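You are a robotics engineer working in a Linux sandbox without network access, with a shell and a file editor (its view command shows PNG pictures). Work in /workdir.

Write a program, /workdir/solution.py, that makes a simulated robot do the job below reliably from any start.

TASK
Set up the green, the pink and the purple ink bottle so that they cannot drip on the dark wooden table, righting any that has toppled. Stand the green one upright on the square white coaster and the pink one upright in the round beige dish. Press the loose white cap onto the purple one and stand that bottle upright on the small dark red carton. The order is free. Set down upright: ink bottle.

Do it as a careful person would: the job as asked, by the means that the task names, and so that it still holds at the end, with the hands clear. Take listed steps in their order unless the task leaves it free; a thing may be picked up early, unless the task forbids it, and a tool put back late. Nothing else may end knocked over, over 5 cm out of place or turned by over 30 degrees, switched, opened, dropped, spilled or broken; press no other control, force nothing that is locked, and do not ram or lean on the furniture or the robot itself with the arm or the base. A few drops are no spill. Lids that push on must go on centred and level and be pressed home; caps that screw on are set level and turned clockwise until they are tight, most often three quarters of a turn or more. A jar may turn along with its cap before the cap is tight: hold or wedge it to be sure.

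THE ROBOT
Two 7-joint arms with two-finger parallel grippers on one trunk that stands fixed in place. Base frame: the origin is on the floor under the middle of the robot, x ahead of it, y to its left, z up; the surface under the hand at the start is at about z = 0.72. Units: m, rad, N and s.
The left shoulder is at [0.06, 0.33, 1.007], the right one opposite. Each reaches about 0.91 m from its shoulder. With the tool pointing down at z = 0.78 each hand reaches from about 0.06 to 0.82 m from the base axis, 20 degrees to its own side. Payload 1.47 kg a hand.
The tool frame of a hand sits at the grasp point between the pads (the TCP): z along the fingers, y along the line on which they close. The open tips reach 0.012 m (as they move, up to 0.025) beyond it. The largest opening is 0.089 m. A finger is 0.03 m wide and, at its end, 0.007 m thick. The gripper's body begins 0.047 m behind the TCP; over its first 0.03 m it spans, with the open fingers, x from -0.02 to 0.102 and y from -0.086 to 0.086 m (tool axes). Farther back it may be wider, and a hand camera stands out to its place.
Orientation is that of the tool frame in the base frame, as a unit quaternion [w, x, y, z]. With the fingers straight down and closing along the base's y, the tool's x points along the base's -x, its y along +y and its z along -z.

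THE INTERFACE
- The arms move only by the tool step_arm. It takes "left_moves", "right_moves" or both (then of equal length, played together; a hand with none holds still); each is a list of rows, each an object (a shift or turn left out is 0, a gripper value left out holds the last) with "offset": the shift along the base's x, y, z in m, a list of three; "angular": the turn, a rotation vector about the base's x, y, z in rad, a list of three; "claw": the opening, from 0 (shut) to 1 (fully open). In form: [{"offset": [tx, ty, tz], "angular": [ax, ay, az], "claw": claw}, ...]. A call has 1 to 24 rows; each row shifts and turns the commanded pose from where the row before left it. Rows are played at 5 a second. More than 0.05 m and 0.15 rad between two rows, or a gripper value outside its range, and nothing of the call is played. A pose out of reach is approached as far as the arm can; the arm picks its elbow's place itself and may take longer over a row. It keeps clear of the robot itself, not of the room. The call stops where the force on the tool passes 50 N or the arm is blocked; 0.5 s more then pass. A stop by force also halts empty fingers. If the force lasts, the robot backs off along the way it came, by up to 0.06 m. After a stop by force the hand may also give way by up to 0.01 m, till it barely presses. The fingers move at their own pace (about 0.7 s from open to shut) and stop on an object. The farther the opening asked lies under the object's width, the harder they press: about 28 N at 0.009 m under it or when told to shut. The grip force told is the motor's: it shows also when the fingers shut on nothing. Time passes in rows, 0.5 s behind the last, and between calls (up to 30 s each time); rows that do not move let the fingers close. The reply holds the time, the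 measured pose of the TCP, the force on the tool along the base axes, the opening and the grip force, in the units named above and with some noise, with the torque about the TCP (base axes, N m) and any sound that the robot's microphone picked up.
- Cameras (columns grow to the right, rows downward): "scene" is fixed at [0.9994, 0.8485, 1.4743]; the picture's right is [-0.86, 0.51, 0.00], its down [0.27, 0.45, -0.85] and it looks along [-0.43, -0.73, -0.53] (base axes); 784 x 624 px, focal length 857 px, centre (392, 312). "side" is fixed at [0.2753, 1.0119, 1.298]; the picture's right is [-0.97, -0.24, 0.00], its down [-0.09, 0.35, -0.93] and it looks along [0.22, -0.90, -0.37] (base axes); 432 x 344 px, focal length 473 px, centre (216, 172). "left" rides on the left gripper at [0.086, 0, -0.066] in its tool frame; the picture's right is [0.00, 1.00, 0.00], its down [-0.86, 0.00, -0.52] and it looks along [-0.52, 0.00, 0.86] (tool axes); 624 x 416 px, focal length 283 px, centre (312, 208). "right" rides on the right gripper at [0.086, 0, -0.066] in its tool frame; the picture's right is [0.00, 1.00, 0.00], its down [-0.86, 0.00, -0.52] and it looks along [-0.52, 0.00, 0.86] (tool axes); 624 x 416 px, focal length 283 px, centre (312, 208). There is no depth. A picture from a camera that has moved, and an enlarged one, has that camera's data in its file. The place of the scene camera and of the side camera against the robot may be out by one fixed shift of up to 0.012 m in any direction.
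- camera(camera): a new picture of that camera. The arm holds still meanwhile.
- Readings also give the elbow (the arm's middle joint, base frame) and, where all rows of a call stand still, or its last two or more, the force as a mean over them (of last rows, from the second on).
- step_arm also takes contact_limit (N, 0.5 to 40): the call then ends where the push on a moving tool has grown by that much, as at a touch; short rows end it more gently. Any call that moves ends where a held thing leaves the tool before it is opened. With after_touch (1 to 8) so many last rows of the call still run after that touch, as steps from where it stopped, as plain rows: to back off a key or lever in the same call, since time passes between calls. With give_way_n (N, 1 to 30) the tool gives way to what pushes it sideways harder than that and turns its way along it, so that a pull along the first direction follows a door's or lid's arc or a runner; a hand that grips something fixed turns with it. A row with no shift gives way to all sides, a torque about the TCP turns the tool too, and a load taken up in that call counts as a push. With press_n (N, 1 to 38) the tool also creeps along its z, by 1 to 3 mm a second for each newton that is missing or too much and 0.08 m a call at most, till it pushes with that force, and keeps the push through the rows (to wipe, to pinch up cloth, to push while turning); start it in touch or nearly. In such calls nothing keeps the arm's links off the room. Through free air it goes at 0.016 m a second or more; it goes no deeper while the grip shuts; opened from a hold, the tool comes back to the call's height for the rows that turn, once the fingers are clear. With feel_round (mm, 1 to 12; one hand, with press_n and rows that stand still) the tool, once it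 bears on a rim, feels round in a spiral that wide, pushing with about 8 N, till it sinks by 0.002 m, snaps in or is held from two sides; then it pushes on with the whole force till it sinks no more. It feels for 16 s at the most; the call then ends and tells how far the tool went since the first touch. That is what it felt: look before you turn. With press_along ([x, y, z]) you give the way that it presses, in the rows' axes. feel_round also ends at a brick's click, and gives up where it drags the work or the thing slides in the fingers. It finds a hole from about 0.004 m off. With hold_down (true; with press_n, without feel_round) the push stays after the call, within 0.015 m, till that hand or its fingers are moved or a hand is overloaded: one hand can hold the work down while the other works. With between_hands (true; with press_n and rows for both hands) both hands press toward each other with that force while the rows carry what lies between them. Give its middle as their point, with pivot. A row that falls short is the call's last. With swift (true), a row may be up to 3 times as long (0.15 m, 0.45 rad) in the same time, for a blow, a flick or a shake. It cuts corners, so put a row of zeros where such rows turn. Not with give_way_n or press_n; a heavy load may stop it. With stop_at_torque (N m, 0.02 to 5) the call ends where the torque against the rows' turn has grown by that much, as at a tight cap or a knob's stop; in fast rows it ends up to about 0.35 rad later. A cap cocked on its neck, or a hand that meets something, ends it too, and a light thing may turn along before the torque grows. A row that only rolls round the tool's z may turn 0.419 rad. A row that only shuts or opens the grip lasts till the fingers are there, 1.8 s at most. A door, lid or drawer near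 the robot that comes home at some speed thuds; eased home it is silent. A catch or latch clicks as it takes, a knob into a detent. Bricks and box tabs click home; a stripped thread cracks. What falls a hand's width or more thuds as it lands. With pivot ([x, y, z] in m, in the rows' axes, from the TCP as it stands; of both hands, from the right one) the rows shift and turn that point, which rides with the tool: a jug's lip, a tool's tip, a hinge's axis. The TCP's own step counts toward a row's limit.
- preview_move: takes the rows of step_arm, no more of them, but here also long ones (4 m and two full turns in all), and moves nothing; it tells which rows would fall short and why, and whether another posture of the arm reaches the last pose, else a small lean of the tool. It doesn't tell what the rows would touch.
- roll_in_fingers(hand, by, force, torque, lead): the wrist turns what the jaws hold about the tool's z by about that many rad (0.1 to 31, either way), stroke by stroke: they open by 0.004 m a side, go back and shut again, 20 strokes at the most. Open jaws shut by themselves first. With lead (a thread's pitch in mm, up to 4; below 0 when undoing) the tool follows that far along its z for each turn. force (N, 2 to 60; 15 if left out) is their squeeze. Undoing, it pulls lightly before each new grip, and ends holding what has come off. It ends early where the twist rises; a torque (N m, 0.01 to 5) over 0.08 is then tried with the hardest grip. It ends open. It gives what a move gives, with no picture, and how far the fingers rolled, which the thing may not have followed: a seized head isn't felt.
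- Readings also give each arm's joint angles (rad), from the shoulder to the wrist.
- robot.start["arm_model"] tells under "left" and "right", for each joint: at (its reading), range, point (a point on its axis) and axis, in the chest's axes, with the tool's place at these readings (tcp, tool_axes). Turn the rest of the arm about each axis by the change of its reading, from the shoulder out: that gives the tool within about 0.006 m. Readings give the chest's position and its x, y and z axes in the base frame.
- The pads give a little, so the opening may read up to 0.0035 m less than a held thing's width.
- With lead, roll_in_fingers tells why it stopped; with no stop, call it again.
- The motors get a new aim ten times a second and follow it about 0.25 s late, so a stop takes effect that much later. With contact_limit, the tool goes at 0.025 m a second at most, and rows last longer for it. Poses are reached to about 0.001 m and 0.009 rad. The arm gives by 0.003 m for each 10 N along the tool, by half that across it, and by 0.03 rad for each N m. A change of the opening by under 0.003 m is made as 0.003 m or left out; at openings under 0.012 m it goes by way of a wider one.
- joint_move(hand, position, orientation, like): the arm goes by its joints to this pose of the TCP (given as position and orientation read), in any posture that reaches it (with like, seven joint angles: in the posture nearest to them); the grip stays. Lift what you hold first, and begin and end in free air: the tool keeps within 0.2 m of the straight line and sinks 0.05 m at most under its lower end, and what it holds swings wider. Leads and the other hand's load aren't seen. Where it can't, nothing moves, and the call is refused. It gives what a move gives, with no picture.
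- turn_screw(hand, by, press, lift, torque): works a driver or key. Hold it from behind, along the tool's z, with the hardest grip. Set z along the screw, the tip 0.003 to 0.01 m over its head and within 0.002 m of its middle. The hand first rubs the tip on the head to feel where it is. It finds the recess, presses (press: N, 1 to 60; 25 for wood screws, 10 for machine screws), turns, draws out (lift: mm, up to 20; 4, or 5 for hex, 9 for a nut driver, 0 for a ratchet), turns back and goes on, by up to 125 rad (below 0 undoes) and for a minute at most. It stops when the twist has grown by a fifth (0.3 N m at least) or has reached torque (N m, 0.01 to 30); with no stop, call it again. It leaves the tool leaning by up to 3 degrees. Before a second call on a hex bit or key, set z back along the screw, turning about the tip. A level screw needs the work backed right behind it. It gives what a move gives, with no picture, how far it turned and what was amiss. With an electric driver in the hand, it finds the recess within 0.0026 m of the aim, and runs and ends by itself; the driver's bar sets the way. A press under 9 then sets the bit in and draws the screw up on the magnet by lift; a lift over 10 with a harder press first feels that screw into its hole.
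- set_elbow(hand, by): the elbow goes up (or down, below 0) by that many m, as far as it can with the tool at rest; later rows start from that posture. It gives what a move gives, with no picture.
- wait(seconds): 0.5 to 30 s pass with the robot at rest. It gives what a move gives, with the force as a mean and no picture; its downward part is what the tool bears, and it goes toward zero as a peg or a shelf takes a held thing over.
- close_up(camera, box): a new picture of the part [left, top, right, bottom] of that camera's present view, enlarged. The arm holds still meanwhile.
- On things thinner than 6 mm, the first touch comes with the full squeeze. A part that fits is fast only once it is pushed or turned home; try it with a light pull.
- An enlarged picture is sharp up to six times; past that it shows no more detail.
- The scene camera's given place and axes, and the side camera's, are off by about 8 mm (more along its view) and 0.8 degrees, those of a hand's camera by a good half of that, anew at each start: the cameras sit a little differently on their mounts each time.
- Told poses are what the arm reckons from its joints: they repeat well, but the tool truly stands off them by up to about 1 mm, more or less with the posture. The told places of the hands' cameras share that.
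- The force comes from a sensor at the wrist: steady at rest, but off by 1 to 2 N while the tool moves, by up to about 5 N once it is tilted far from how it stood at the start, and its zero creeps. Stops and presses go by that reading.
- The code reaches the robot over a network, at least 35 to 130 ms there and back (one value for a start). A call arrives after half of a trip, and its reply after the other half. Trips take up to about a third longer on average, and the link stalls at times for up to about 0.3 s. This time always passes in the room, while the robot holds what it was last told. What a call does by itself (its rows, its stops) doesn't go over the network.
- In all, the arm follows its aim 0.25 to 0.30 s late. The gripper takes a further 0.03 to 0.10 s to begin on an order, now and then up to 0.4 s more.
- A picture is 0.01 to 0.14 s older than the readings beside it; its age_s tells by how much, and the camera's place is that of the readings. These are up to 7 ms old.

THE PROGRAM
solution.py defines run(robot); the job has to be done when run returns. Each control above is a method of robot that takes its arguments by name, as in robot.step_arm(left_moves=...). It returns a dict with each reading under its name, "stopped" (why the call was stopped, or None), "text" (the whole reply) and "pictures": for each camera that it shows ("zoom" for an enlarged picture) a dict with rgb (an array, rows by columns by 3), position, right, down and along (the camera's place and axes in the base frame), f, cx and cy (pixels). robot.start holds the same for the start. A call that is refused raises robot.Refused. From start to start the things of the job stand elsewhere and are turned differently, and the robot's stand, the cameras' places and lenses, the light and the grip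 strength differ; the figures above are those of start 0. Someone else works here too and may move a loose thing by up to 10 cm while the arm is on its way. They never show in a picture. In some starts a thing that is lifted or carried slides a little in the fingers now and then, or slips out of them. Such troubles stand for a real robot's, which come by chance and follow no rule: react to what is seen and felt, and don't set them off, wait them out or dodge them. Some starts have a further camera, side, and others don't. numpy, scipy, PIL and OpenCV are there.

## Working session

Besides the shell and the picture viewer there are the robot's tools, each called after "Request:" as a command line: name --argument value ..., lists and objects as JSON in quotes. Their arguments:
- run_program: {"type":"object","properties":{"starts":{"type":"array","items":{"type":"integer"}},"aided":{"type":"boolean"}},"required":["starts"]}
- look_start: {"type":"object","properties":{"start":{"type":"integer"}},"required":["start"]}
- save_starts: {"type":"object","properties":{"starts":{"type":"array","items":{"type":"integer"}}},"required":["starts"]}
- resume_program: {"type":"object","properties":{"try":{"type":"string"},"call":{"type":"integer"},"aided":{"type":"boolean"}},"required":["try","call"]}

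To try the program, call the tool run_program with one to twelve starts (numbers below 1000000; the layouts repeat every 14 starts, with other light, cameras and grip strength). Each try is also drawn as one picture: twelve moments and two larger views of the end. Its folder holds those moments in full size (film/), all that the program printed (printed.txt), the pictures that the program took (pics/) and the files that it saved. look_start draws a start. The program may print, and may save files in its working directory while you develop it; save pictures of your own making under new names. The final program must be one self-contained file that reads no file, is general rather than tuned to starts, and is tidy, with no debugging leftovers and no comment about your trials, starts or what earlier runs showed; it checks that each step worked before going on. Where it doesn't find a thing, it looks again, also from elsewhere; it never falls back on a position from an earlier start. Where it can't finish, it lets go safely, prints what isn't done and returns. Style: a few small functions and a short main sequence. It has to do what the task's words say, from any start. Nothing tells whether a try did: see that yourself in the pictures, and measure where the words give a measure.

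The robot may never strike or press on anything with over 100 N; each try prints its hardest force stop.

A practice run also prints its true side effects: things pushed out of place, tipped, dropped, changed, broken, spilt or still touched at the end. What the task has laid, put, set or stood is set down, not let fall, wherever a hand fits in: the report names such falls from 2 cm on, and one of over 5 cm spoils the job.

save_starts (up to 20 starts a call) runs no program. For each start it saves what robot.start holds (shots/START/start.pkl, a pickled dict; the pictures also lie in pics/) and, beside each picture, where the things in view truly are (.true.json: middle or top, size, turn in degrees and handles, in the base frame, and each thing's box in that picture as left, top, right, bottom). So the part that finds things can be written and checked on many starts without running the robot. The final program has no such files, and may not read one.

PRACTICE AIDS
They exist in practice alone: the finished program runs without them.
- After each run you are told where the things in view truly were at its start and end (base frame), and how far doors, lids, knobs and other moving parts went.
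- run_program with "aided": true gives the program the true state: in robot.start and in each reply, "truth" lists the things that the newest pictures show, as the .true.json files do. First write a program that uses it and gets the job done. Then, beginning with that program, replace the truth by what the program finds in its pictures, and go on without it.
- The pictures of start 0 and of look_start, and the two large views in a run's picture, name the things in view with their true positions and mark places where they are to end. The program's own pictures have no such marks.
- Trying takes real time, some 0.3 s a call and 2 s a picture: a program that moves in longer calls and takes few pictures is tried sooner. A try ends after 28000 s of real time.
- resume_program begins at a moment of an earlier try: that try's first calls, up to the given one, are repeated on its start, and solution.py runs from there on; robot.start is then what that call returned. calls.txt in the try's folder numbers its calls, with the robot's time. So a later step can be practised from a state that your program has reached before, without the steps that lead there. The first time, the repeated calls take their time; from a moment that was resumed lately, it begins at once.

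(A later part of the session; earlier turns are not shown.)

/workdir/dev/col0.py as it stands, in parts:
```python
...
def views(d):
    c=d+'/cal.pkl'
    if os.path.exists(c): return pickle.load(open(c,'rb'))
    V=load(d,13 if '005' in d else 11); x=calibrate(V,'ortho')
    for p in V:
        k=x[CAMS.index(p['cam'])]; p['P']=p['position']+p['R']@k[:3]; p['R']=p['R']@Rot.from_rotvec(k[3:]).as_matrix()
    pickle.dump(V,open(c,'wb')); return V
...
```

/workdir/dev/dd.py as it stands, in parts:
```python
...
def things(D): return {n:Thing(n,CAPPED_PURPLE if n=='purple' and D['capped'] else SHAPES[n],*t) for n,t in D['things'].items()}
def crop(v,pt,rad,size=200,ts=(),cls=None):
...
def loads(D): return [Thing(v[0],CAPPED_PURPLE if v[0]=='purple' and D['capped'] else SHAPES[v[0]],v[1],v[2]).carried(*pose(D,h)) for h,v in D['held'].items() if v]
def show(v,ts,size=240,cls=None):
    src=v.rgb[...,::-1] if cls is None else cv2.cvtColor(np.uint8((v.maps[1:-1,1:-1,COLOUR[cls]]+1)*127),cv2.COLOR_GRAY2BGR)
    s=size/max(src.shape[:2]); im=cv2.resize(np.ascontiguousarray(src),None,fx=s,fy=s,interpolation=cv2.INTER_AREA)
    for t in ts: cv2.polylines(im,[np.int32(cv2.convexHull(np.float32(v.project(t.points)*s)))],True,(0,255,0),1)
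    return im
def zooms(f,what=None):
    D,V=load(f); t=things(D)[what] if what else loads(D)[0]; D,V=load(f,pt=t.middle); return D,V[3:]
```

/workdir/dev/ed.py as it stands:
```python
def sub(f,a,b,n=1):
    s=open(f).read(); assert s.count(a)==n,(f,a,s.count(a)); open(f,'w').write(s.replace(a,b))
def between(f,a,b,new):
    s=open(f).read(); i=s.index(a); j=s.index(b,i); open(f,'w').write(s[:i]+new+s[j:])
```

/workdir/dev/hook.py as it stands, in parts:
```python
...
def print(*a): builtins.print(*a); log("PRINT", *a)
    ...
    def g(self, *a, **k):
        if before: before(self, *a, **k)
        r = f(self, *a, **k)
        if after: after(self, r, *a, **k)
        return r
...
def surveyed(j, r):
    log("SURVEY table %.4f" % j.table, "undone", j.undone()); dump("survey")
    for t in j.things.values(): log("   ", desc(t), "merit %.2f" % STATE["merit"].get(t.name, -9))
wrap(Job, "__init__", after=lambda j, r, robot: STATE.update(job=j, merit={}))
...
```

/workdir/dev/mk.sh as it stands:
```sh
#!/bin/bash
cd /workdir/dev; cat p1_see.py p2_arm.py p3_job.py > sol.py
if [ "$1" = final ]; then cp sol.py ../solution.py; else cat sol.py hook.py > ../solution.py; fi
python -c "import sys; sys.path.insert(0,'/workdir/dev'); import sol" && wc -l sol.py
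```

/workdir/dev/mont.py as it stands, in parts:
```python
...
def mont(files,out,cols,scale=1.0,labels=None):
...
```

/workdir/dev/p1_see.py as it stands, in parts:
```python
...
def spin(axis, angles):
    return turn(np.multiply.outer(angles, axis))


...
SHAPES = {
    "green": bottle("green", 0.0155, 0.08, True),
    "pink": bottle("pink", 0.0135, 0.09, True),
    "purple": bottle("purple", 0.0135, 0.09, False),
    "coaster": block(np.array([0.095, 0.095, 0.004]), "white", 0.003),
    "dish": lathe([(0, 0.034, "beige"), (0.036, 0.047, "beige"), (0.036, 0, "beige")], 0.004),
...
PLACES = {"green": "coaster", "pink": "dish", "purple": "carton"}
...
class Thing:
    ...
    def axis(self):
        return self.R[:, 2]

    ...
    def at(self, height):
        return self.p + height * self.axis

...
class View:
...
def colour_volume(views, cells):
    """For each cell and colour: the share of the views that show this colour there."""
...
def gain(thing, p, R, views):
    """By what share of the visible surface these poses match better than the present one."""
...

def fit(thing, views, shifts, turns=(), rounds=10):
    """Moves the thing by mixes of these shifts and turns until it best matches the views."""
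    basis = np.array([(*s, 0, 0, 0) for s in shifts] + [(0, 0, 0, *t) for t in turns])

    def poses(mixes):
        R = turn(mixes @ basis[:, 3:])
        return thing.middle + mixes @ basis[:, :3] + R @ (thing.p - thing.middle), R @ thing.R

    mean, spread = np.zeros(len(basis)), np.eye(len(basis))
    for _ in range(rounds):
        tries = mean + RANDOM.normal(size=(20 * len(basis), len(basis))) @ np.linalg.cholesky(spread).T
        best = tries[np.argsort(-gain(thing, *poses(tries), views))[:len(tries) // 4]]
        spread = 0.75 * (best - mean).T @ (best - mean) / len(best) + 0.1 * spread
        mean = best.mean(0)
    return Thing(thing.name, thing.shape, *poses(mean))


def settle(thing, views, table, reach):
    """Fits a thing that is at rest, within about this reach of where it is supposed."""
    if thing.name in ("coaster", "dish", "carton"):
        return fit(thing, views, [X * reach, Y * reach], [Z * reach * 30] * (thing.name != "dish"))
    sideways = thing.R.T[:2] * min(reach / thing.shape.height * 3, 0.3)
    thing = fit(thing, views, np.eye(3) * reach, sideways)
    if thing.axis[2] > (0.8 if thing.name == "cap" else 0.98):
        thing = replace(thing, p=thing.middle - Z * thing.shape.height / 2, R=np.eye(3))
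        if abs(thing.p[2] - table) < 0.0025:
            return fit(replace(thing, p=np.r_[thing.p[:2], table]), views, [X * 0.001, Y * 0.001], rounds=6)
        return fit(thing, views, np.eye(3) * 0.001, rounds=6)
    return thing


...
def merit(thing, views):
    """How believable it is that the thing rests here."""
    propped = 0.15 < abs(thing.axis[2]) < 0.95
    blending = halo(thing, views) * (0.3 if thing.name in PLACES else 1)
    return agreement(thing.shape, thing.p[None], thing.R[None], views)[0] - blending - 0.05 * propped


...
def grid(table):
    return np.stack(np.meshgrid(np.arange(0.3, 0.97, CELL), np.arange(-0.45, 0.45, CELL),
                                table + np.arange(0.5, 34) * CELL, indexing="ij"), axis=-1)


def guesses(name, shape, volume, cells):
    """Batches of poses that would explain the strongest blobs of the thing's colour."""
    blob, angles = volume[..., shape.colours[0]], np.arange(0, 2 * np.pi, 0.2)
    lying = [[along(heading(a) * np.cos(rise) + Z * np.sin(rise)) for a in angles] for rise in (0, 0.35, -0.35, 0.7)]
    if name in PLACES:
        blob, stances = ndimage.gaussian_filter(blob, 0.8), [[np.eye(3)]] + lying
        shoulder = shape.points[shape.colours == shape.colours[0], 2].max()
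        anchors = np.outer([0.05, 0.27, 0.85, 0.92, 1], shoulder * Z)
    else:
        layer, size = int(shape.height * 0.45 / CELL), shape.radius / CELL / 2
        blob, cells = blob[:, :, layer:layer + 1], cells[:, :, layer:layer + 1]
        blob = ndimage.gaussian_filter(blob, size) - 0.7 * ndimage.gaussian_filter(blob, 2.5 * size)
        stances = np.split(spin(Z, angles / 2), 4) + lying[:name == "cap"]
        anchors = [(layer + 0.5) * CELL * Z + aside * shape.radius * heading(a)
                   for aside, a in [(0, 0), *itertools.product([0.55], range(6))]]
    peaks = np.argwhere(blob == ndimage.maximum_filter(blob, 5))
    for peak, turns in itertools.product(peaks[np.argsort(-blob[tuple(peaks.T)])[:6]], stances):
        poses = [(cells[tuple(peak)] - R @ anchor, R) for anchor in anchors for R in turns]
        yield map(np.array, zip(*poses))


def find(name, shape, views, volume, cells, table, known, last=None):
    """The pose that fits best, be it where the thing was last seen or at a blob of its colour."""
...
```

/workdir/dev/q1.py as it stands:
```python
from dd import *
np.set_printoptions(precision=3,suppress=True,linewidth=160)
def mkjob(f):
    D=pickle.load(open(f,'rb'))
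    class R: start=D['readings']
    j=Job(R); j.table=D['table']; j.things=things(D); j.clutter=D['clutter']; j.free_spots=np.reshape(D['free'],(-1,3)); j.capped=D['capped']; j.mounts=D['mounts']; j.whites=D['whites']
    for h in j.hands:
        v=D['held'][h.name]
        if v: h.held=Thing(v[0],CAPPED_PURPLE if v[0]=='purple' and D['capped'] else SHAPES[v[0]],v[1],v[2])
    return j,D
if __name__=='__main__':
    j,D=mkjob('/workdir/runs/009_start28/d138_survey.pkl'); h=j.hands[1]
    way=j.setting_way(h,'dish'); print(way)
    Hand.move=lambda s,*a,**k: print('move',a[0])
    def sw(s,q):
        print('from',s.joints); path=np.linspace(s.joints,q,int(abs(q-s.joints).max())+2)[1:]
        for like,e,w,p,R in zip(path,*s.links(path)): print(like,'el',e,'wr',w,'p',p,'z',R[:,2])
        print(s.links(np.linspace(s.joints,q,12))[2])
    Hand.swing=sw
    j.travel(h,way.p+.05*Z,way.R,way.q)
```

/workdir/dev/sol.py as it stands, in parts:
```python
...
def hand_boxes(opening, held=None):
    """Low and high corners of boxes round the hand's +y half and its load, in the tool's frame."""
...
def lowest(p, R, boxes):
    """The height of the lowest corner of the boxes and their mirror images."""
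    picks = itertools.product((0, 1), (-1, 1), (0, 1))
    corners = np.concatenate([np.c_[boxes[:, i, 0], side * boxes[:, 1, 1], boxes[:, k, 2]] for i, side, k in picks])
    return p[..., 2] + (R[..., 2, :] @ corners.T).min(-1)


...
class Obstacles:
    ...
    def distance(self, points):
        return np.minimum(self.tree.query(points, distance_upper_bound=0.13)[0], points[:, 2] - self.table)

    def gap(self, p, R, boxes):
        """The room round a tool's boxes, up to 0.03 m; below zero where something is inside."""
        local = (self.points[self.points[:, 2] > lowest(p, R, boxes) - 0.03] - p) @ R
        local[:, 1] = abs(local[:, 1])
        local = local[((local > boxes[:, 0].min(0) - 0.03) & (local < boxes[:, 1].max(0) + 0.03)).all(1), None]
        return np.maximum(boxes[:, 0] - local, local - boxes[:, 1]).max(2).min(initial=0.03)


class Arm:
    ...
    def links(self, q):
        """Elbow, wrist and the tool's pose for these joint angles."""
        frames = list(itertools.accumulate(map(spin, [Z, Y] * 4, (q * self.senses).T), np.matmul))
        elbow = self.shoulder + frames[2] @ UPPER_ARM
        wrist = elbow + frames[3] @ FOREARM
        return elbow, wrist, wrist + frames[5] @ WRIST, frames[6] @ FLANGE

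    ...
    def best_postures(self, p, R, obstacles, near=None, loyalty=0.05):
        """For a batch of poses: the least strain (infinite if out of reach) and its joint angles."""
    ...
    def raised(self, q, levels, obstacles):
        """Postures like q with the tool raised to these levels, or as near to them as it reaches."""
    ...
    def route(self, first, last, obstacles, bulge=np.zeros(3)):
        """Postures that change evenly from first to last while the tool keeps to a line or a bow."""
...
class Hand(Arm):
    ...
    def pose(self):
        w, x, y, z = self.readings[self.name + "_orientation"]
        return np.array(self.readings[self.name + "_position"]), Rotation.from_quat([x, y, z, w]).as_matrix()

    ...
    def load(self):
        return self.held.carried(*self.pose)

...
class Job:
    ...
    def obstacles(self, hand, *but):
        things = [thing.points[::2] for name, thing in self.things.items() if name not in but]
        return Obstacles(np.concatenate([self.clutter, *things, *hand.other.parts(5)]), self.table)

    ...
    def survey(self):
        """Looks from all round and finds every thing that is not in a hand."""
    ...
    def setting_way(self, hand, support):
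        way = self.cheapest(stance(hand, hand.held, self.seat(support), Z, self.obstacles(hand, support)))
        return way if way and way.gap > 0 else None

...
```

View /workdir/dev/m0.png

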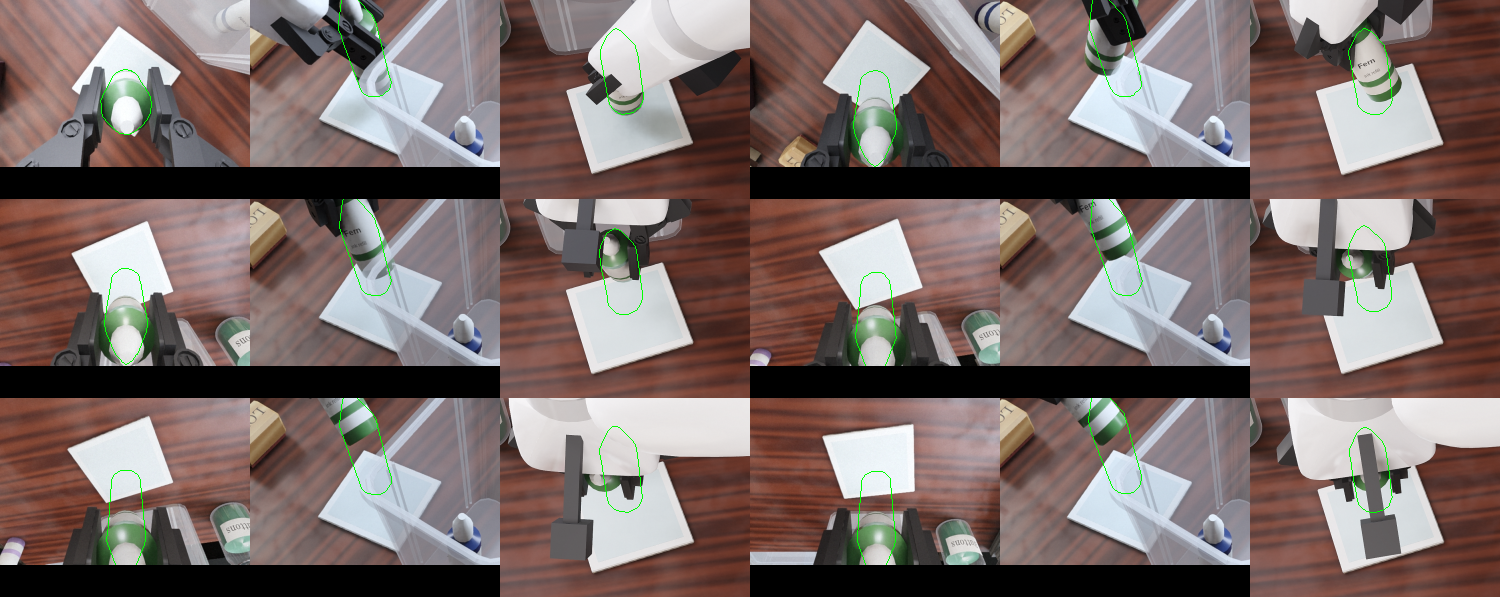

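```bash
cd /workdir/runs; grep -h -B1 "CHANGED" 00[4-9]_*/log.txt 01[0-6]_*/log.txt | grep -v "^--" | paste - - | sed -E 's/ +/ /g; s/p\[[^]]*\] a\[[^]]*\] //' | cut -c1-150 | awk '{print}' | sort -k3 -n -r | head -70; echo; grep -H " load " 01[345]_*/log.txt | grep err | sed -E 's/\/log.txt:/ /; s/p\[[^]]*\] a\[[^]]*\] //' | python3 -c "
import sys,re
for l in sys.stdin:
    e=eval(re.search(r'err (\[[^]]*\])',l).group(1)); t=re.search(r'tilt (\d+)/(\d+)',l)
    if max(map(abs,e))>3.5 or abs(int(t.group(1))-int(t.group(2)))>3: print(l.strip()[:130])
"
```

```text
 284.0 gain 0.319 [0.7, -0.6, -1.7] deg 4	 284.0 load pink err [0.4, 0.0, -1.0] tilt 68/68 CHANGED [-1.0, 0.0, 5.9]
 551.4 gain 0.287 [0.1, -0.3, -5.5] deg 0	 551.4 load green CHANGED [-2.0, 0.0, 5.2]
 257.5 gain 0.269 [0.2, 0.2, -3.2] deg 1	 257.5 load green err [1.5, 1.6, 1.0] tilt 0/0 CHANGED [-0.2, 0.0, 3.4]
 648.6 gain 0.245 [0.4, -0.1, -4.9] deg 0	 648.6 load purple CHANGED [2.7, 0.0, 4.1]
 222.0 gain 0.209 [3.0, -1.7, -1.4] deg 1	 222.0 load pink err [1.9, -0.8, -0.4] tilt 1/1 CHANGED [1.8, 0.0, 2.1]
 339.3 gain 0.175 [2.3, 0.7, -4.1] deg 1	 339.3 load pink err [1.0, -0.2, -1.1] tilt 63/64 CHANGED [-0.8, 0.0, 4.1]
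 275.5 gain 0.175 [-0.3, 0.3, -2.8] deg 1	 275.5 load green CHANGED [-1.3, 0.0, 2.6]
 541.7 gain 0.157 [0.6, -1.3, -1.7] deg 1	 541.7 load green CHANGED [0.1, 0.0, 2.8]
 369.8 gain 0.157 [4.3, -2.5, -2.8] deg 2	 369.8 load purple err [1.8, 0.5, 1.2] tilt 2/3 CHANGED [-0.6, 0.0, 3.8]
 274.6 gain 0.152 [1.9, -1.5, -2.8] deg 1	 274.6 load pink CHANGED [0.4, 0.0, 2.8]
 417.4 gain 0.141 [0.2, -50.9, 8.3] deg 35	 417.4 load green CHANGED [-21.2, 0.0, 4.9]
 346.7 gain 0.137 [3.3, -0.9, 0.6] deg 0	 346.7 load pink CHANGED [3.1, 0.0, 0.5]
 149.7 gain 0.132 [0.0, -1.1, -3.5] deg 0	 149.7 load pink err [-0.5, -0.6, 0.8] tilt 64/65 CHANGED [-0.2, 0.0, 3.4]
 390.8 gain 0.126 [0.5, 1.8, -13.6] deg 11	 390.8 load green CHANGED [-10.2, 0.0, 13.0]
 229.1 gain 0.126 [0.8, -3.8, -1.4] deg 0	 229.1 load green err [0.5, -3.1, 0.3] tilt 63/64 CHANGED [-2.3, 0.0, 3.2]
 185.8 gain 0.126 [3.2, 0.0, 0.8] deg 1	 185.8 load pink CHANGED [0.8, 0.0, 2.1]
 437.6 gain 0.119 [1.6, -2.7, 0.5] deg 0	 437.6 load green err [0.9, -0.9, 0.8] tilt 0/0 CHANGED [0.6, 0.0, 2.8]
 205.8 gain 0.119 [2.3, 1.3, -1.0] deg 1	 205.8 load pink CHANGED [-0.9, 0.0, 3.3]
 185.7 gain 0.116 [1.0, 1.7, -1.8] deg 1	 185.7 load pink err [0.1, 1.1, 0.0] tilt 0/0 CHANGED [-1.7, 0.0, 2.7]
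 393.2 gain 0.111 [0.6, 2.3, -10.4] deg 9	 393.2 load green CHANGED [-5.3, 0.0, 11.1]
 189.7 gain 0.107 [1.2, 2.0, -1.1] deg 0	 189.7 load pink CHANGED [-1.0, 0.0, 2.1]
 360.3 gain 0.104 [19.5, -19.5, -21.8] deg 25	 360.3 load green CHANGED [-10.6, 0.0, 25.2]
 176.0 gain 0.103 [-0.1, -0.1, -1.1] deg 1	 176.0 load pink err [-0.1, -0.3, -0.1] tilt 0/1 CHANGED [-0.4, 0.0, 1.3]
 163.8 gain 0.103 [0.6, 0.7, -2.0] deg 0	 163.8 load pink err [-0.0, -0.3, 0.4] tilt 64/65 CHANGED [-0.6, 0.0, 2.1]
 326.2 gain 0.096 [-1.7, 0.4, -2.2] deg 1	 326.2 load pink err [1.5, -1.1, -1.0] tilt 1/2 CHANGED [-1.2, 0.0, 1.9]
 193.1 gain 0.096 [1.5, -1.5, -0.8] deg 1	 193.1 load pink err [-0.2, -0.2, 0.9] tilt 0/1 CHANGED [0.8, 0.0, 1.2]
 244.3 gain 0.084 [-0.0, 0.0, -1.9] deg 0	 244.3 load green err [0.3, -0.4, 0.1] tilt 0/0 CHANGED [0.8, 0.0, 1.7]
 157.6 gain 0.083 [3.1, 0.0, 0.8] deg 1	 157.6 load pink err [1.6, -0.5, 2.4] tilt 1/1 CHANGED [0.9, 0.0, 1.6]
 165.3 gain 0.081 [1.3, 1.3, -0.8] deg 1	 165.3 load pink err [0.5, 0.7, -0.1] tilt 0/0 CHANGED [-0.7, 0.0, 2.5]
 202.2 gain 0.073 [0.6, 0.0, -2.4] deg 0	 202.2 load pink CHANGED [-1.4, 0.0, 1.9]
 324.2 gain 0.072 [0.9, 0.2, -1.2] deg 3	 324.2 load pink err [-0.6, 0.3, -1.1] tilt 3/2 CHANGED [-2.3, 0.0, 1.5]
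 235.0 gain 0.071 [1.9, -1.9, 0.8] deg 2	 235.0 load pink CHANGED [-1.2, 0.0, -0.1]
 190.6 gain 0.070 [0.7, 1.2, -0.9] deg 0	 190.6 load pink CHANGED [-0.8, 0.0, 1.5]
 150.1 gain 0.070 [-0.6, -0.7, -2.3] deg 0	 150.1 load pink err [0.7, -0.3, 0.6] tilt 64/63 CHANGED [-0.7, 0.0, 2.0]
 549.4 gain 0.069 [-0.9, 4.1, 1.6] deg 1	 549.4 load green CHANGED [2.6, 0.0, -2.9]
 280.5 gain 0.068 [-0.8, 0.5, -1.2] deg 1	 280.5 load purple CHANGED [-0.6, 0.0, 1.0]
 98.9 gain 0.065 [0.1, -0.3, 1.6] deg 0	 98.9 load green err [0.3, -1.3, 1.2] tilt 0/0 CHANGED [-1.2, 0.0, -1.1]
 309.8 gain 0.064 [-0.7, 0.8, -2.3] deg 0	 309.8 load pink err [0.6, 1.2, -1.4] tilt 64/66 CHANGED [-0.6, 0.0, 2.0]
 528.5 gain 0.061 [0.0, 2.8, -0.2] deg 1	 528.5 load pink CHANGED [-0.7, 0.0, 2.0]
 76.7 refit purple err [0.0, -0.5, -0.6] tilt 0/0	 76.7 load cap p[0.5829, 0.0197, 0.8334] a[-0.17, -0.1, 0.98] err [4.0, 2.5, -2.8] tilt 11/0 CHANGED
 515.5 refit coaster err [1.7, -0.1, -0.6] tilt 0/0	 515.5 load green p[0.5032, 0.0007, 0.746] a[-0.01, 0.0, 1.0] err [1.6, -0.3, 1.0] tilt 0/0 CHANGE
 366.6 #313 step_ r 3 [0.5238, -0.002, 0.8909] F [-2.1, 0.7, 2.0] w 0.0147 q [0.9, 0.9, -0.2, 0.9, -0.2, 1.8, 2.1] 	 368.0 load cap err [4.7, 34.1, 35
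 350.4 refit purple err [-1.5, -1.6, -1.4] tilt 0/0	 350.4 load cap p[0.4406, -0.1617, 0.8324] a[-0.21, -0.05, 0.98] err [34.3, 8.8, 3.2] tilt 12/6 CH
 347.5 refit purple err [-0.0, -0.7, -1.4] tilt 0/0	 347.5 load cap p[0.4463, -0.1609, 0.8385] a[-0.37, -0.1, 0.92] err [26.3, 6.9, 16.7] tilt 22/17 C
 345.3 refit purple err [-0.3, -0.8, -1.4] tilt 0/0	 345.3 load cap p[0.4247, -0.1665, 0.8481] a[0.11, 0.03, 0.99] err [19.0, 4.8, 10.0] tilt 6/11 CHA
 342.9 refit purple err [-1.2, -1.2, -1.4] tilt 0/0	 342.9 load cap p[0.4573, -0.155, 0.8289] a[0.18, 0.05, 0.98] err [24.2, 6.6, -9.3] tilt 10/0 CHAN
 329.0 #424 step_ l 10 [0.5183, 0.0227, 0.9211] F [2.3, 1.6, -3.0] w 0.0272 q [-0.9, 0.6, 1.4, 2.3, -2.4, 0.4, 1.1] 	 331.8 load pink err [1.6, -1.2, 
 195.5 refit coaster err [1.0, -0.4, -1.4] tilt 0/0	 195.5 load green p[0.585, -0.0678, 0.7475] a[0.03, -0.03, 1.0] err [-0.9, -0.9, -1.5] tilt 2/1 CH
 185.3 refit purple err [-0.7, 0.4, -0.6] tilt 0/0	 185.3 load cap p[0.5796, 0.0124, 0.838] a[-0.18, 0.1, 0.98] err [2.6, -1.5, 2.8] tilt 11/0 CHANGED
 165.6 refit coaster err [1.6, -0.4, 0.4] tilt 0/0	 165.6 load green p[0.5276, -0.2141, 0.7588] a[-0.38, 0.37, 0.85] err [16.6, -17.2, 4.7] tilt 31/0 
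 133.5 refit dish err [1.2, 0.2, 0.4] tilt 0/0	 133.5 load pink p[0.4766, 0.1265, 0.7731] a[0.01, 0.01, 1.0] err [-0.1, -0.1, 0.1] tilt 0/1 CHANGED [-
```

```bash
cd /workdir/dev && grep -E "carton" ../runs/016_start200/log.txt | cut -c1-130; grep -B7 "no free way" ../runs/016_start209/log.txt | cut -c1-190| sed 's/ el \[[^]]*\]//'; python - <<'E'
from q1 import *
import glob
ims=[]
D,V=load('../runs/016_start200/d041_survey.pkl'); t=things(D)['carton']
tr=replace(t,p=np.array([.791,.127,.72]),R=spin(Z,np.radians(36)))
ims+=[crop(v,t.middle,.09,200,[t]) for v in V]+[crop(v,t.middle,.09,200,[tr],'red') for v in V]
mont(ims,'m0.png',9)
E
```

```text
  49.7     carton p[0.7922, 0.1266, 0.7205] a[0.0, 0.0, 1.0]  merit 0.67
 230.3     carton p[0.7916, 0.1264, 0.7205] a[0.0, 0.0, 1.0]  merit 0.68
 378.8     carton p[0.7916, 0.1264, 0.7205] a[0.0, 0.0, 1.0]  merit 0.68
 412.6     carton p[0.7916, 0.1264, 0.7205] a[0.0, 0.0, 1.0]  merit 0.68
 429.7     carton p[0.7916, 0.1264, 0.7205] a[0.0, 0.0, 1.0]  merit 0.68
 497.9     carton p[0.7922, 0.1263, 0.7205] a[0.0, 0.0, 1.0]  merit 0.67
 638.4 PRINT Looking again: the carton does not look as expected
 648.6     carton p[0.7985, 0.116, 0.7205] a[0.0, 0.0, 1.0]  merit 0.67
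 652.8 refit carton p[0.7986, 0.1157, 0.7205] a[0.0, 0.0, 1.0] 
 716.4     carton p[0.7922, 0.126, 0.7205] a[0.0, 0.0, 1.0]  merit 0.58
 155.2   #136 step_ l 1 [0.7213, 0.0606, 0.8103] F [-0.3, -0.2, 0.1] w 0.0389 q [0.2, 1.1, 0.2, 0.8, 0.2, 1.2, 0.0]   
 156.7   #137 step_ l 2 [0.7162, 0.0418, 0.7565] F [-0.1, -0.2, 0.0] w 0.0389 q [0.2, 1.2, 0.2, 0.8, 0.2, 1.1, 0.0]   
 159.5   #138 step_ l 2 [0.716, 0.0418, 0.7567] F [0.0, -0.3, -0.5] w 0.0389 q [0.2, 1.2, 0.2, 0.8, 0.2, 1.1, 0.0]   
 160.5   #139 step_ l 2 [0.7161, 0.0418, 0.7567] F [0.1, -0.3, -0.4] w 0.0389 q [0.2, 1.2, 0.2, 0.8, 0.2, 1.1, 0.0]   
 161.5   #140 step_ l 2 [0.7157, 0.0424, 0.7577] F [-0.1, -0.5, -0.1] w 0.0389 q [0.2, 1.2, 0.2, 0.8, 0.2, 1.1, 0.0]   
 162.5   #144 step_ l 1 [0.7156, 0.0424, 0.7575] F [-0.3, -0.2, -0.1] w 0.0275 q [0.2, 1.2, 0.2, 0.8, 0.2, 1.1, 0.0]   
 164.0 SET_DOWN
 164.0 PRINT Looking again: the left hand has no free way
--
 174.8 SURVEY table 0.7213 undone ['pink', 'green', 'purple']
 174.8     green p[0.6215, 0.1461, 0.751] a[0.0, 0.0, 1.0]  merit 0.62
 174.8     purple p[0.4405, -0.1517, 0.7213] a[0.0, 0.0, 1.0]  merit 0.79
 174.8     coaster p[0.4768, -0.0315, 0.7213] a[0.0, 0.0, 1.0]  merit 0.99
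 174.8     dish p[0.4792, 0.1718, 0.7213] a[0.0, 0.0, 1.0]  merit 0.88
 174.8     carton p[0.6694, -0.025, 0.7213] a[0.0, 0.0, 1.0]  merit 0.51
 174.8 SET_DOWN
 174.8 PRINT Looking again: the left hand has no free way
```

View /workdir/dev/m0.png

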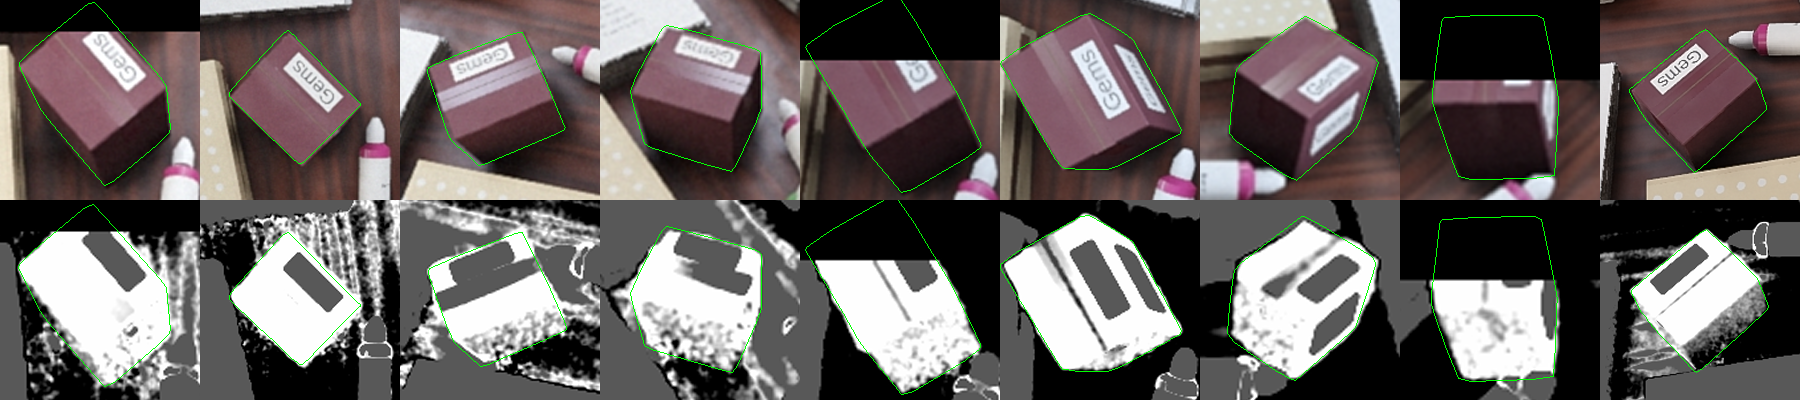

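```bash
cd /workdir/dev && python - <<'E'
from q1 import *
import glob
ims=[]
for f in ('d566','d586'):
    f='../runs/016_start200/%s_look.pkl'%f
    D,V=zooms(f); t=things(D)['carton']; print([v.camera for v in V],t.p)
    n=fit(t,V,[X*.002,Y*.002]); print(n.p, gain(t,n.p[None],n.R[None],V))
    ims+=[show(v,[t]+loads(D),300) for v in V]+[show(v,[t,n],300,'red') for v in V]
mont(ims,'m0.png',6)
j,D=mkjob(sorted(glob.glob('../runs/016_start209/*survey.pkl'))[1]); h=j.hands[0]; o=j.obstacles(h); b=hand_boxes(h.width,h.held)
print(h.pose[0],h.joints,o.gap(*h.pose,b),lowest(*h.pose,b)-j.table)
E
grep -A12 "174.8 PRINT" ../runs/016_start209/log.txt | cut -c1-190| sed 's/ el \[[^]]*\]//'; grep -A4 "164.0 PRINT" ../runs/016_start209/log.txt | cut -c1-190| sed 's/ el \[[^]]*\]//'; grep "taking pink" ../runs/016_start209/log.txt
```

```text
['left', 'scene'] [0.792 0.126 0.721]
[0.793 0.123 0.721] [0.027]
['left', 'scene'] [0.799 0.116 0.721]
[0.799 0.116 0.721] [0.007]
[0.716 0.042 0.797] [0.222 1.126 0.199 0.841 0.182 1.176 0.063] 0.0029468411954635416 0.03637573733526023
 174.8 PRINT Looking again: the left hand has no free way
 174.8 BACK_OFF
 174.8   #155 step_ l 2 [0.7153, 0.0424, 0.8376] F [-0.1, -0.2, -0.9] w 0.0275 q [0.2, 1.1, 0.2, 0.8, 0.2, 1.3, 0.1]   
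 178.7   #157 step_ r 1 [0.45, -0.2902, 1.0313] F [-0.4, 0.0, 0.0] w 0.02 q [-0.5, -0.8, 0.3, 2.7, 1.2, 0.8, -1.5]   
 179.6   #158 joint r 0 [0.5275, -0.2823, 1.016] F [-0.6, 0.1, 0.4] w 0.02 q [-0.5, -0.2, 0.2, 2.3, 1.0, 1.0, -1.8] dq 0.00  
 181.0   #159 joint r 0 [0.6044, -0.2741, 1.0013] F [-0.7, -0.1, 0.1] w 0.02 q [-0.6, 0.3, 0.4, 1.8, 0.9, 1.3, -2.0] dq 0.02  
 182.4   #161 joint r 0 [0.5268, -0.2823, 1.0158] F [-0.6, 0.1, 0.3] w 0.02 q [-0.3, -0.2, 0.1, 2.3, 1.0, 1.0, -1.8] dq 0.00  
 184.0   #162 joint r 0 [0.4499, -0.2902, 1.0313] F [-0.9, 0.0, 0.1] w 0.02 q [-0.5, -0.8, 0.3, 2.7, 1.2, 0.8, -1.5] dq 0.05  
 185.4 SURVEY table 0.7213 undone ['pink', 'green', 'purple']
 185.4     green p[0.6215, 0.1461, 0.751] a[0.0, 0.0, 1.0]  merit 0.62
 185.4     purple p[0.4405, -0.1517, 0.7213] a[0.0, 0.0, 1.0]  merit 0.79
 185.4     coaster p[0.4768, -0.0315, 0.7213] a[0.0, 0.0, 1.0]  merit 0.99
 185.4     dish p[0.4792, 0.1718, 0.7213] a[0.0, 0.0, 1.0]  merit 0.88
 164.0 PRINT Looking again: the left hand has no free way
 164.0 BACK_OFF
 164.0   #145 step_ l 2 [0.7159, 0.0425, 0.7977] F [-0.1, -0.4, -0.3] w 0.0275 q [0.2, 1.1, 0.2, 0.8, 0.2, 1.2, 0.1]   
 167.3   #147 step_ r 1 [0.4496, -0.2901, 1.0311] F [-0.5, -0.1, 0.1] w 0.02 q [-0.5, -0.8, 0.3, 2.7, 1.2, 0.8, -1.5]   
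 168.5   #148 joint r 0 [0.5373, -0.2911, 1.0164] F [-0.7, 0.0, 0.1] w 0.02 q [0.1, -0.2, -0.3, 2.3, 1.0, 1.0, -1.8] dq 0.00  
 139.2 taking pink left cost 3.4 a88 h64 hd-10/-29 gap8/22
```

View /workdir/dev/m0.png

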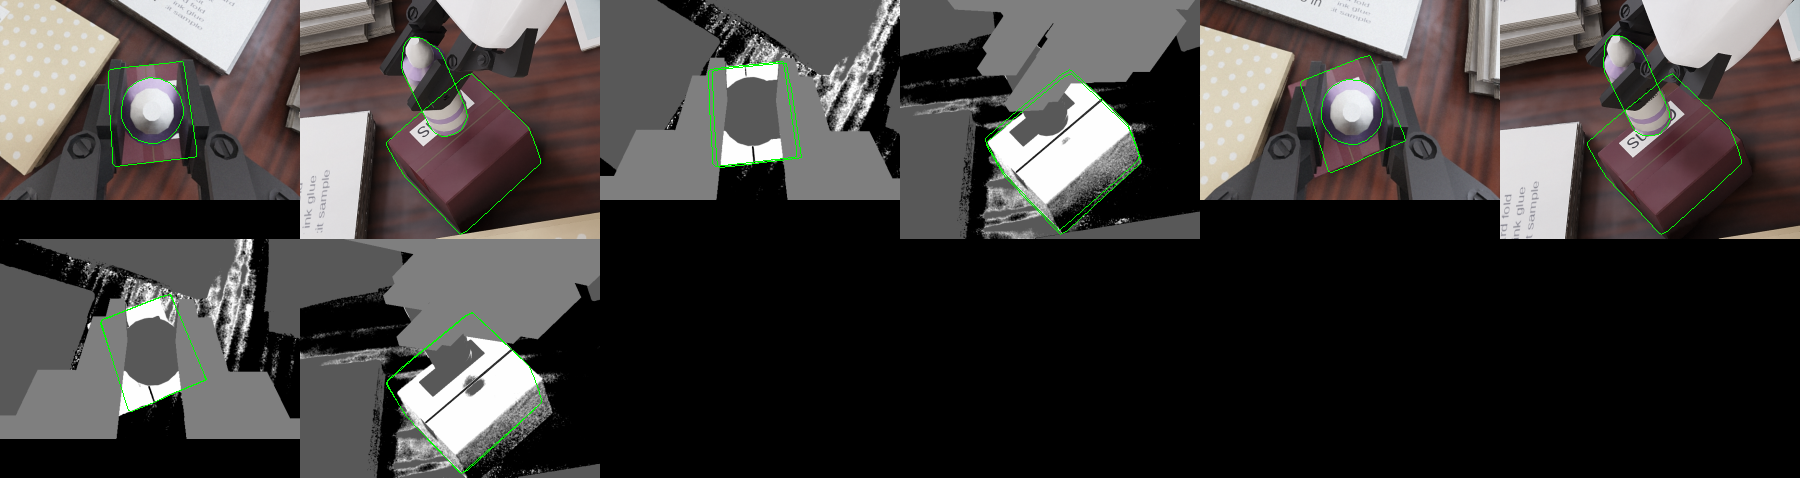

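```bash
cd /workdir/dev && cat > q10.py <<'E'
from q1 import *
import glob
j,D=mkjob(sorted(glob.glob('../runs/016_start209/*survey.pkl'))[1]); h=j.hands[0]; o=j.obstacles(h); b=hand_boxes(h.width,h.held)
way=j.setting_way(h,'dish'); print(way.p,way.R[:,2],way.q,way.cost)
(s,),(q,)=h.best_postures((way.p+.05*Z)[None],way.R[None],o,way.q,3)
levels=j.table+np.arange(.03,.34,.015)
ends=np.stack([h.raised(e,levels,o) for e in (h.joints,q)],axis=1)
for l,pair in zip(levels,ends):
    r=h.route(*pair,o); _,w,ps,Rs=h.links(np.linspace(r[:-1],r[1:],32//len(r)).reshape(-1,7)); g=[o.gap(*p,b) for p in zip(ps,Rs)]; i=np.argmin(g)
    print('%.3f'%l,h.links(pair)[2][:,2],len(r),'low %.3f wr %.3f gap %.3f'%(lowest(ps,Rs,b).min()-j.table,o.distance(w).min(),g[i]),ps[i],w[i])
print(r)
E
python q10.py
```

```text
[0.459 0.183 0.791] [ 0.865 -0.5   -0.039] [-0.697  0.717  0.548  2.779  2.427  1.494  2.7  ] 1.7983434688341762
0.751 [0.797 0.841] 5 low -0.027 wr 0.014 gap -0.051 [0.518 0.111 0.823] [0.423 0.349 0.852]
0.766 [0.797 0.841] 5 low -0.027 wr 0.014 gap -0.051 [0.518 0.111 0.823] [0.423 0.349 0.852]
0.781 [0.797 0.841] 5 low -0.027 wr 0.014 gap -0.051 [0.518 0.111 0.823] [0.423 0.349 0.852]
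0.796 [0.797 0.841] 5 low -0.027 wr 0.014 gap -0.051 [0.518 0.111 0.823] [0.423 0.349 0.852]
0.811 [0.811 0.841] 5 low -0.041 wr 0.015 gap -0.051 [0.504 0.071 0.811] [0.445 0.321 0.84 ]
0.826 [0.826 0.841] 5 low -0.040 wr 0.015 gap -0.051 [0.506 0.072 0.816] [0.445 0.321 0.843]
0.841 [0.841 0.841] 5 low -0.025 wr 0.022 gap -0.051 [0.519 0.11  0.837] [0.426 0.35  0.856]
0.856 [0.856 0.856] 5 low -0.009 wr 0.029 gap -0.051 [0.545 0.07  0.89 ] [0.493 0.322 0.912]
0.871 [0.871 0.871] 5 low -0.002 wr 0.048 gap -0.050 [0.568 0.09  0.922] [0.496 0.337 0.933]
0.886 [0.886 0.886] 5 low 0.004 wr 0.054 gap -0.049 [0.574 0.089 0.94 ] [0.496 0.335 0.939]
0.901 [0.901 0.901] 5 low 0.005 wr 0.058 gap -0.048 [0.57  0.087 0.975] [0.506 0.336 0.954]
0.916 [0.901 0.901] 5 low 0.005 wr 0.058 gap -0.048 [0.57  0.087 0.975] [0.506 0.336 0.954]
0.931 [0.901 0.901] 5 low 0.005 wr 0.058 gap -0.048 [0.57  0.087 0.975] [0.506 0.336 0.954]
0.946 [0.901 0.901] 5 low 0.005 wr 0.058 gap -0.048 [0.57  0.087 0.975] [0.506 0.336 0.954]
0.961 [0.901 0.901] 5 low 0.005 wr 0.058 gap -0.048 [0.57  0.087 0.975] [0.506 0.336 0.954]
0.976 [0.901 0.901] 5 low 0.005 wr 0.058 gap -0.048 [0.57  0.087 0.975] [0.506 0.336 0.954]
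0.991 [0.901 0.901] 5 low 0.005 wr 0.058 gap -0.048 [0.57  0.087 0.975] [0.506 0.336 0.954]
1.006 [0.901 0.901] 5 low 0.005 wr 0.058 gap -0.048 [0.57  0.087 0.975] [0.506 0.336 0.954]
1.021 [0.901 0.901] 5 low 0.005 wr 0.058 gap -0.048 [0.57  0.087 0.975] [0.506 0.336 0.954]
1.036 [0.901 0.901] 5 low 0.005 wr 0.058 gap -0.048 [0.57  0.087 0.975] [0.506 0.336 0.954]
1.051 [0.901 0.901] 5 low 0.005 wr 0.058 gap -0.048 [0.57  0.087 0.975] [0.506 0.336 0.954]
[[ 0.152  1.11   0.467  0.62  -0.07   1.425  0.2  ]
 [-0.272  1.     0.571  1.203  0.676  1.387  0.7  ]
 [-0.723  0.873  0.984  1.768  1.254  1.225  1.45 ]
 [-0.705  0.752  0.57   2.4    1.85   1.574  1.9  ]
 [-1.599  0.637  1.5    2.916  2.578  1.026  2.7  ]]
```

```bash
cd /workdir/dev && for p in p1_see p2_arm p3_job; do cp $p.py $p.v4; done; python - <<'E'
from ed import *
f='p1_see.py'
sub(f,'''def fit(thing, views, shifts, turns=(), rounds=10):
    """Moves the thing by mixes of these shifts and turns until it best matches the views."""''','''def fit(thing, views, shifts, turns=(), rounds=10, doubt=0.0):
    """Moves the thing by mixes of these shifts and turns to match the views; doubt holds it back."""''')
sub(f,'''        best = tries[np.argsort(-gain(thing, *poses(tries), views))[:len(tries) // 4]]
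''','''        costs = doubt * (tries ** 2).sum(1) - gain(thing, *poses(tries), views)
        best = tries[np.argsort(costs)[:len(tries) // 4]]
''')
between(f,'''    if thing.name in ("coaster", "dish", "carton"):
        return fit''','''        thing = replace(thing, p=thing.middle''','''    if thing.name not in PLACES:
        thing = replace(thing, p=np.r_[thing.p[:2], table + thing.shape.radius * (not thing.upright)])
        return fit(thing, views, [X * reach, Y * reach], [Z * reach * (30 if thing.upright else 100)])
    sideways = thing.R.T[:2] * min(reach / thing.shape.height * 3, 0.3)
    thing = fit(thing, views, np.eye(3) * reach, sideways)
    if thing.axis[2] > 0.98:
''')
sub(f,'''        stances = np.split(spin(Z, angles / 2), 4) + lying[:name == "cap"]
''','''        stances = [[np.eye(3)], *np.split(np.array(lying[0]), 4)] if name == "cap" else np.split(spin(Z, angles / 2), 4)
''')
E
./mk.sh; cat > q11.py <<'E'
from q1 import *
import glob,time
ims=[]
for f in sorted(glob.glob('../runs/016_start203/*survey.pkl'))[:9]:
    D,V=load(f); cells=grid(D['table']); vol=colour_volume(V,cells); T=things(D); t0=time.time()
    c=find('cap',SHAPES['cap'],V,vol,cells,D['table'],[t for n,t in T.items() if n!='cap'])
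    fl=settle(replace(c,p=c.at(.018),R=spin(Z,np.pi)@c.R),V,D['table'],.002); up=settle(replace(c,p=c.at(.007),R=np.eye(3)),V,D['table'],.002)
    print(c.p,c.axis,'merit %.2f'%merit(c,V),'flipped %.2f %.2f'%(merit(fl,V),gain(c,fl.p[None],fl.R[None],V)[0]),fl.axis,'up %.2f %.2f'%(merit(up,V),gain(c,up.p[None],up.R[None],V)[0]),'%.1fs'%(time.time()-t0))
    if len(ims)<27: ims+=[crop(v,c.middle,.04,160,[c]) for v in V]
mont(ims,'m0.png',9)
E
python q11.py
```

```text
1216 sol.py
[0.532 0.029 0.721] [0. 0. 1.] merit 0.95 flipped 0.95 0.00 [0. 0. 1.] up 0.95 -0.00 1.1s
[ 0.695 -0.139  0.728] [-0.647  0.763  0.   ] merit 0.61 flipped 0.52 -0.09 [ 0.726 -0.688  0.   ] up 0.45 -0.05 1.1s
[ 0.695 -0.139  0.728] [-0.662  0.749  0.   ] merit 0.60 flipped 0.47 -0.08 [ 0.56  -0.828  0.   ] up 0.44 -0.04 1.2s
[ 0.695 -0.139  0.728] [-0.662  0.749  0.   ] merit 0.59 flipped 0.51 -0.08 [ 0.729 -0.684  0.   ] up 0.45 -0.04 1.2s
[ 0.694 -0.139  0.728] [-0.63   0.777  0.   ] merit 0.59 flipped 0.46 -0.08 [ 0.642 -0.767  0.   ] up 0.47 -0.04 1.1s
[ 0.694 -0.139  0.728] [-0.619  0.785  0.   ] merit 0.60 flipped 0.45 -0.08 [ 0.547 -0.837  0.   ] up 0.44 -0.04 1.1s
[ 0.694 -0.139  0.728] [-0.598  0.802  0.   ] merit 0.59 flipped 0.49 -0.10 [ 0.595 -0.803  0.   ] up 0.47 -0.05 1.1s
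[ 0.695 -0.139  0.728] [-0.669  0.743  0.   ] merit 0.60 flipped 0.42 -0.07 [ 0.539 -0.842  0.   ] up 0.41 -0.04 1.1s
[ 0.695 -0.139  0.728] [-0.681  0.732  0.   ] merit 0.65 flipped 0.52 -0.10 [ 0.707 -0.707  0.   ] up 0.47 -0.04 1.1s
```

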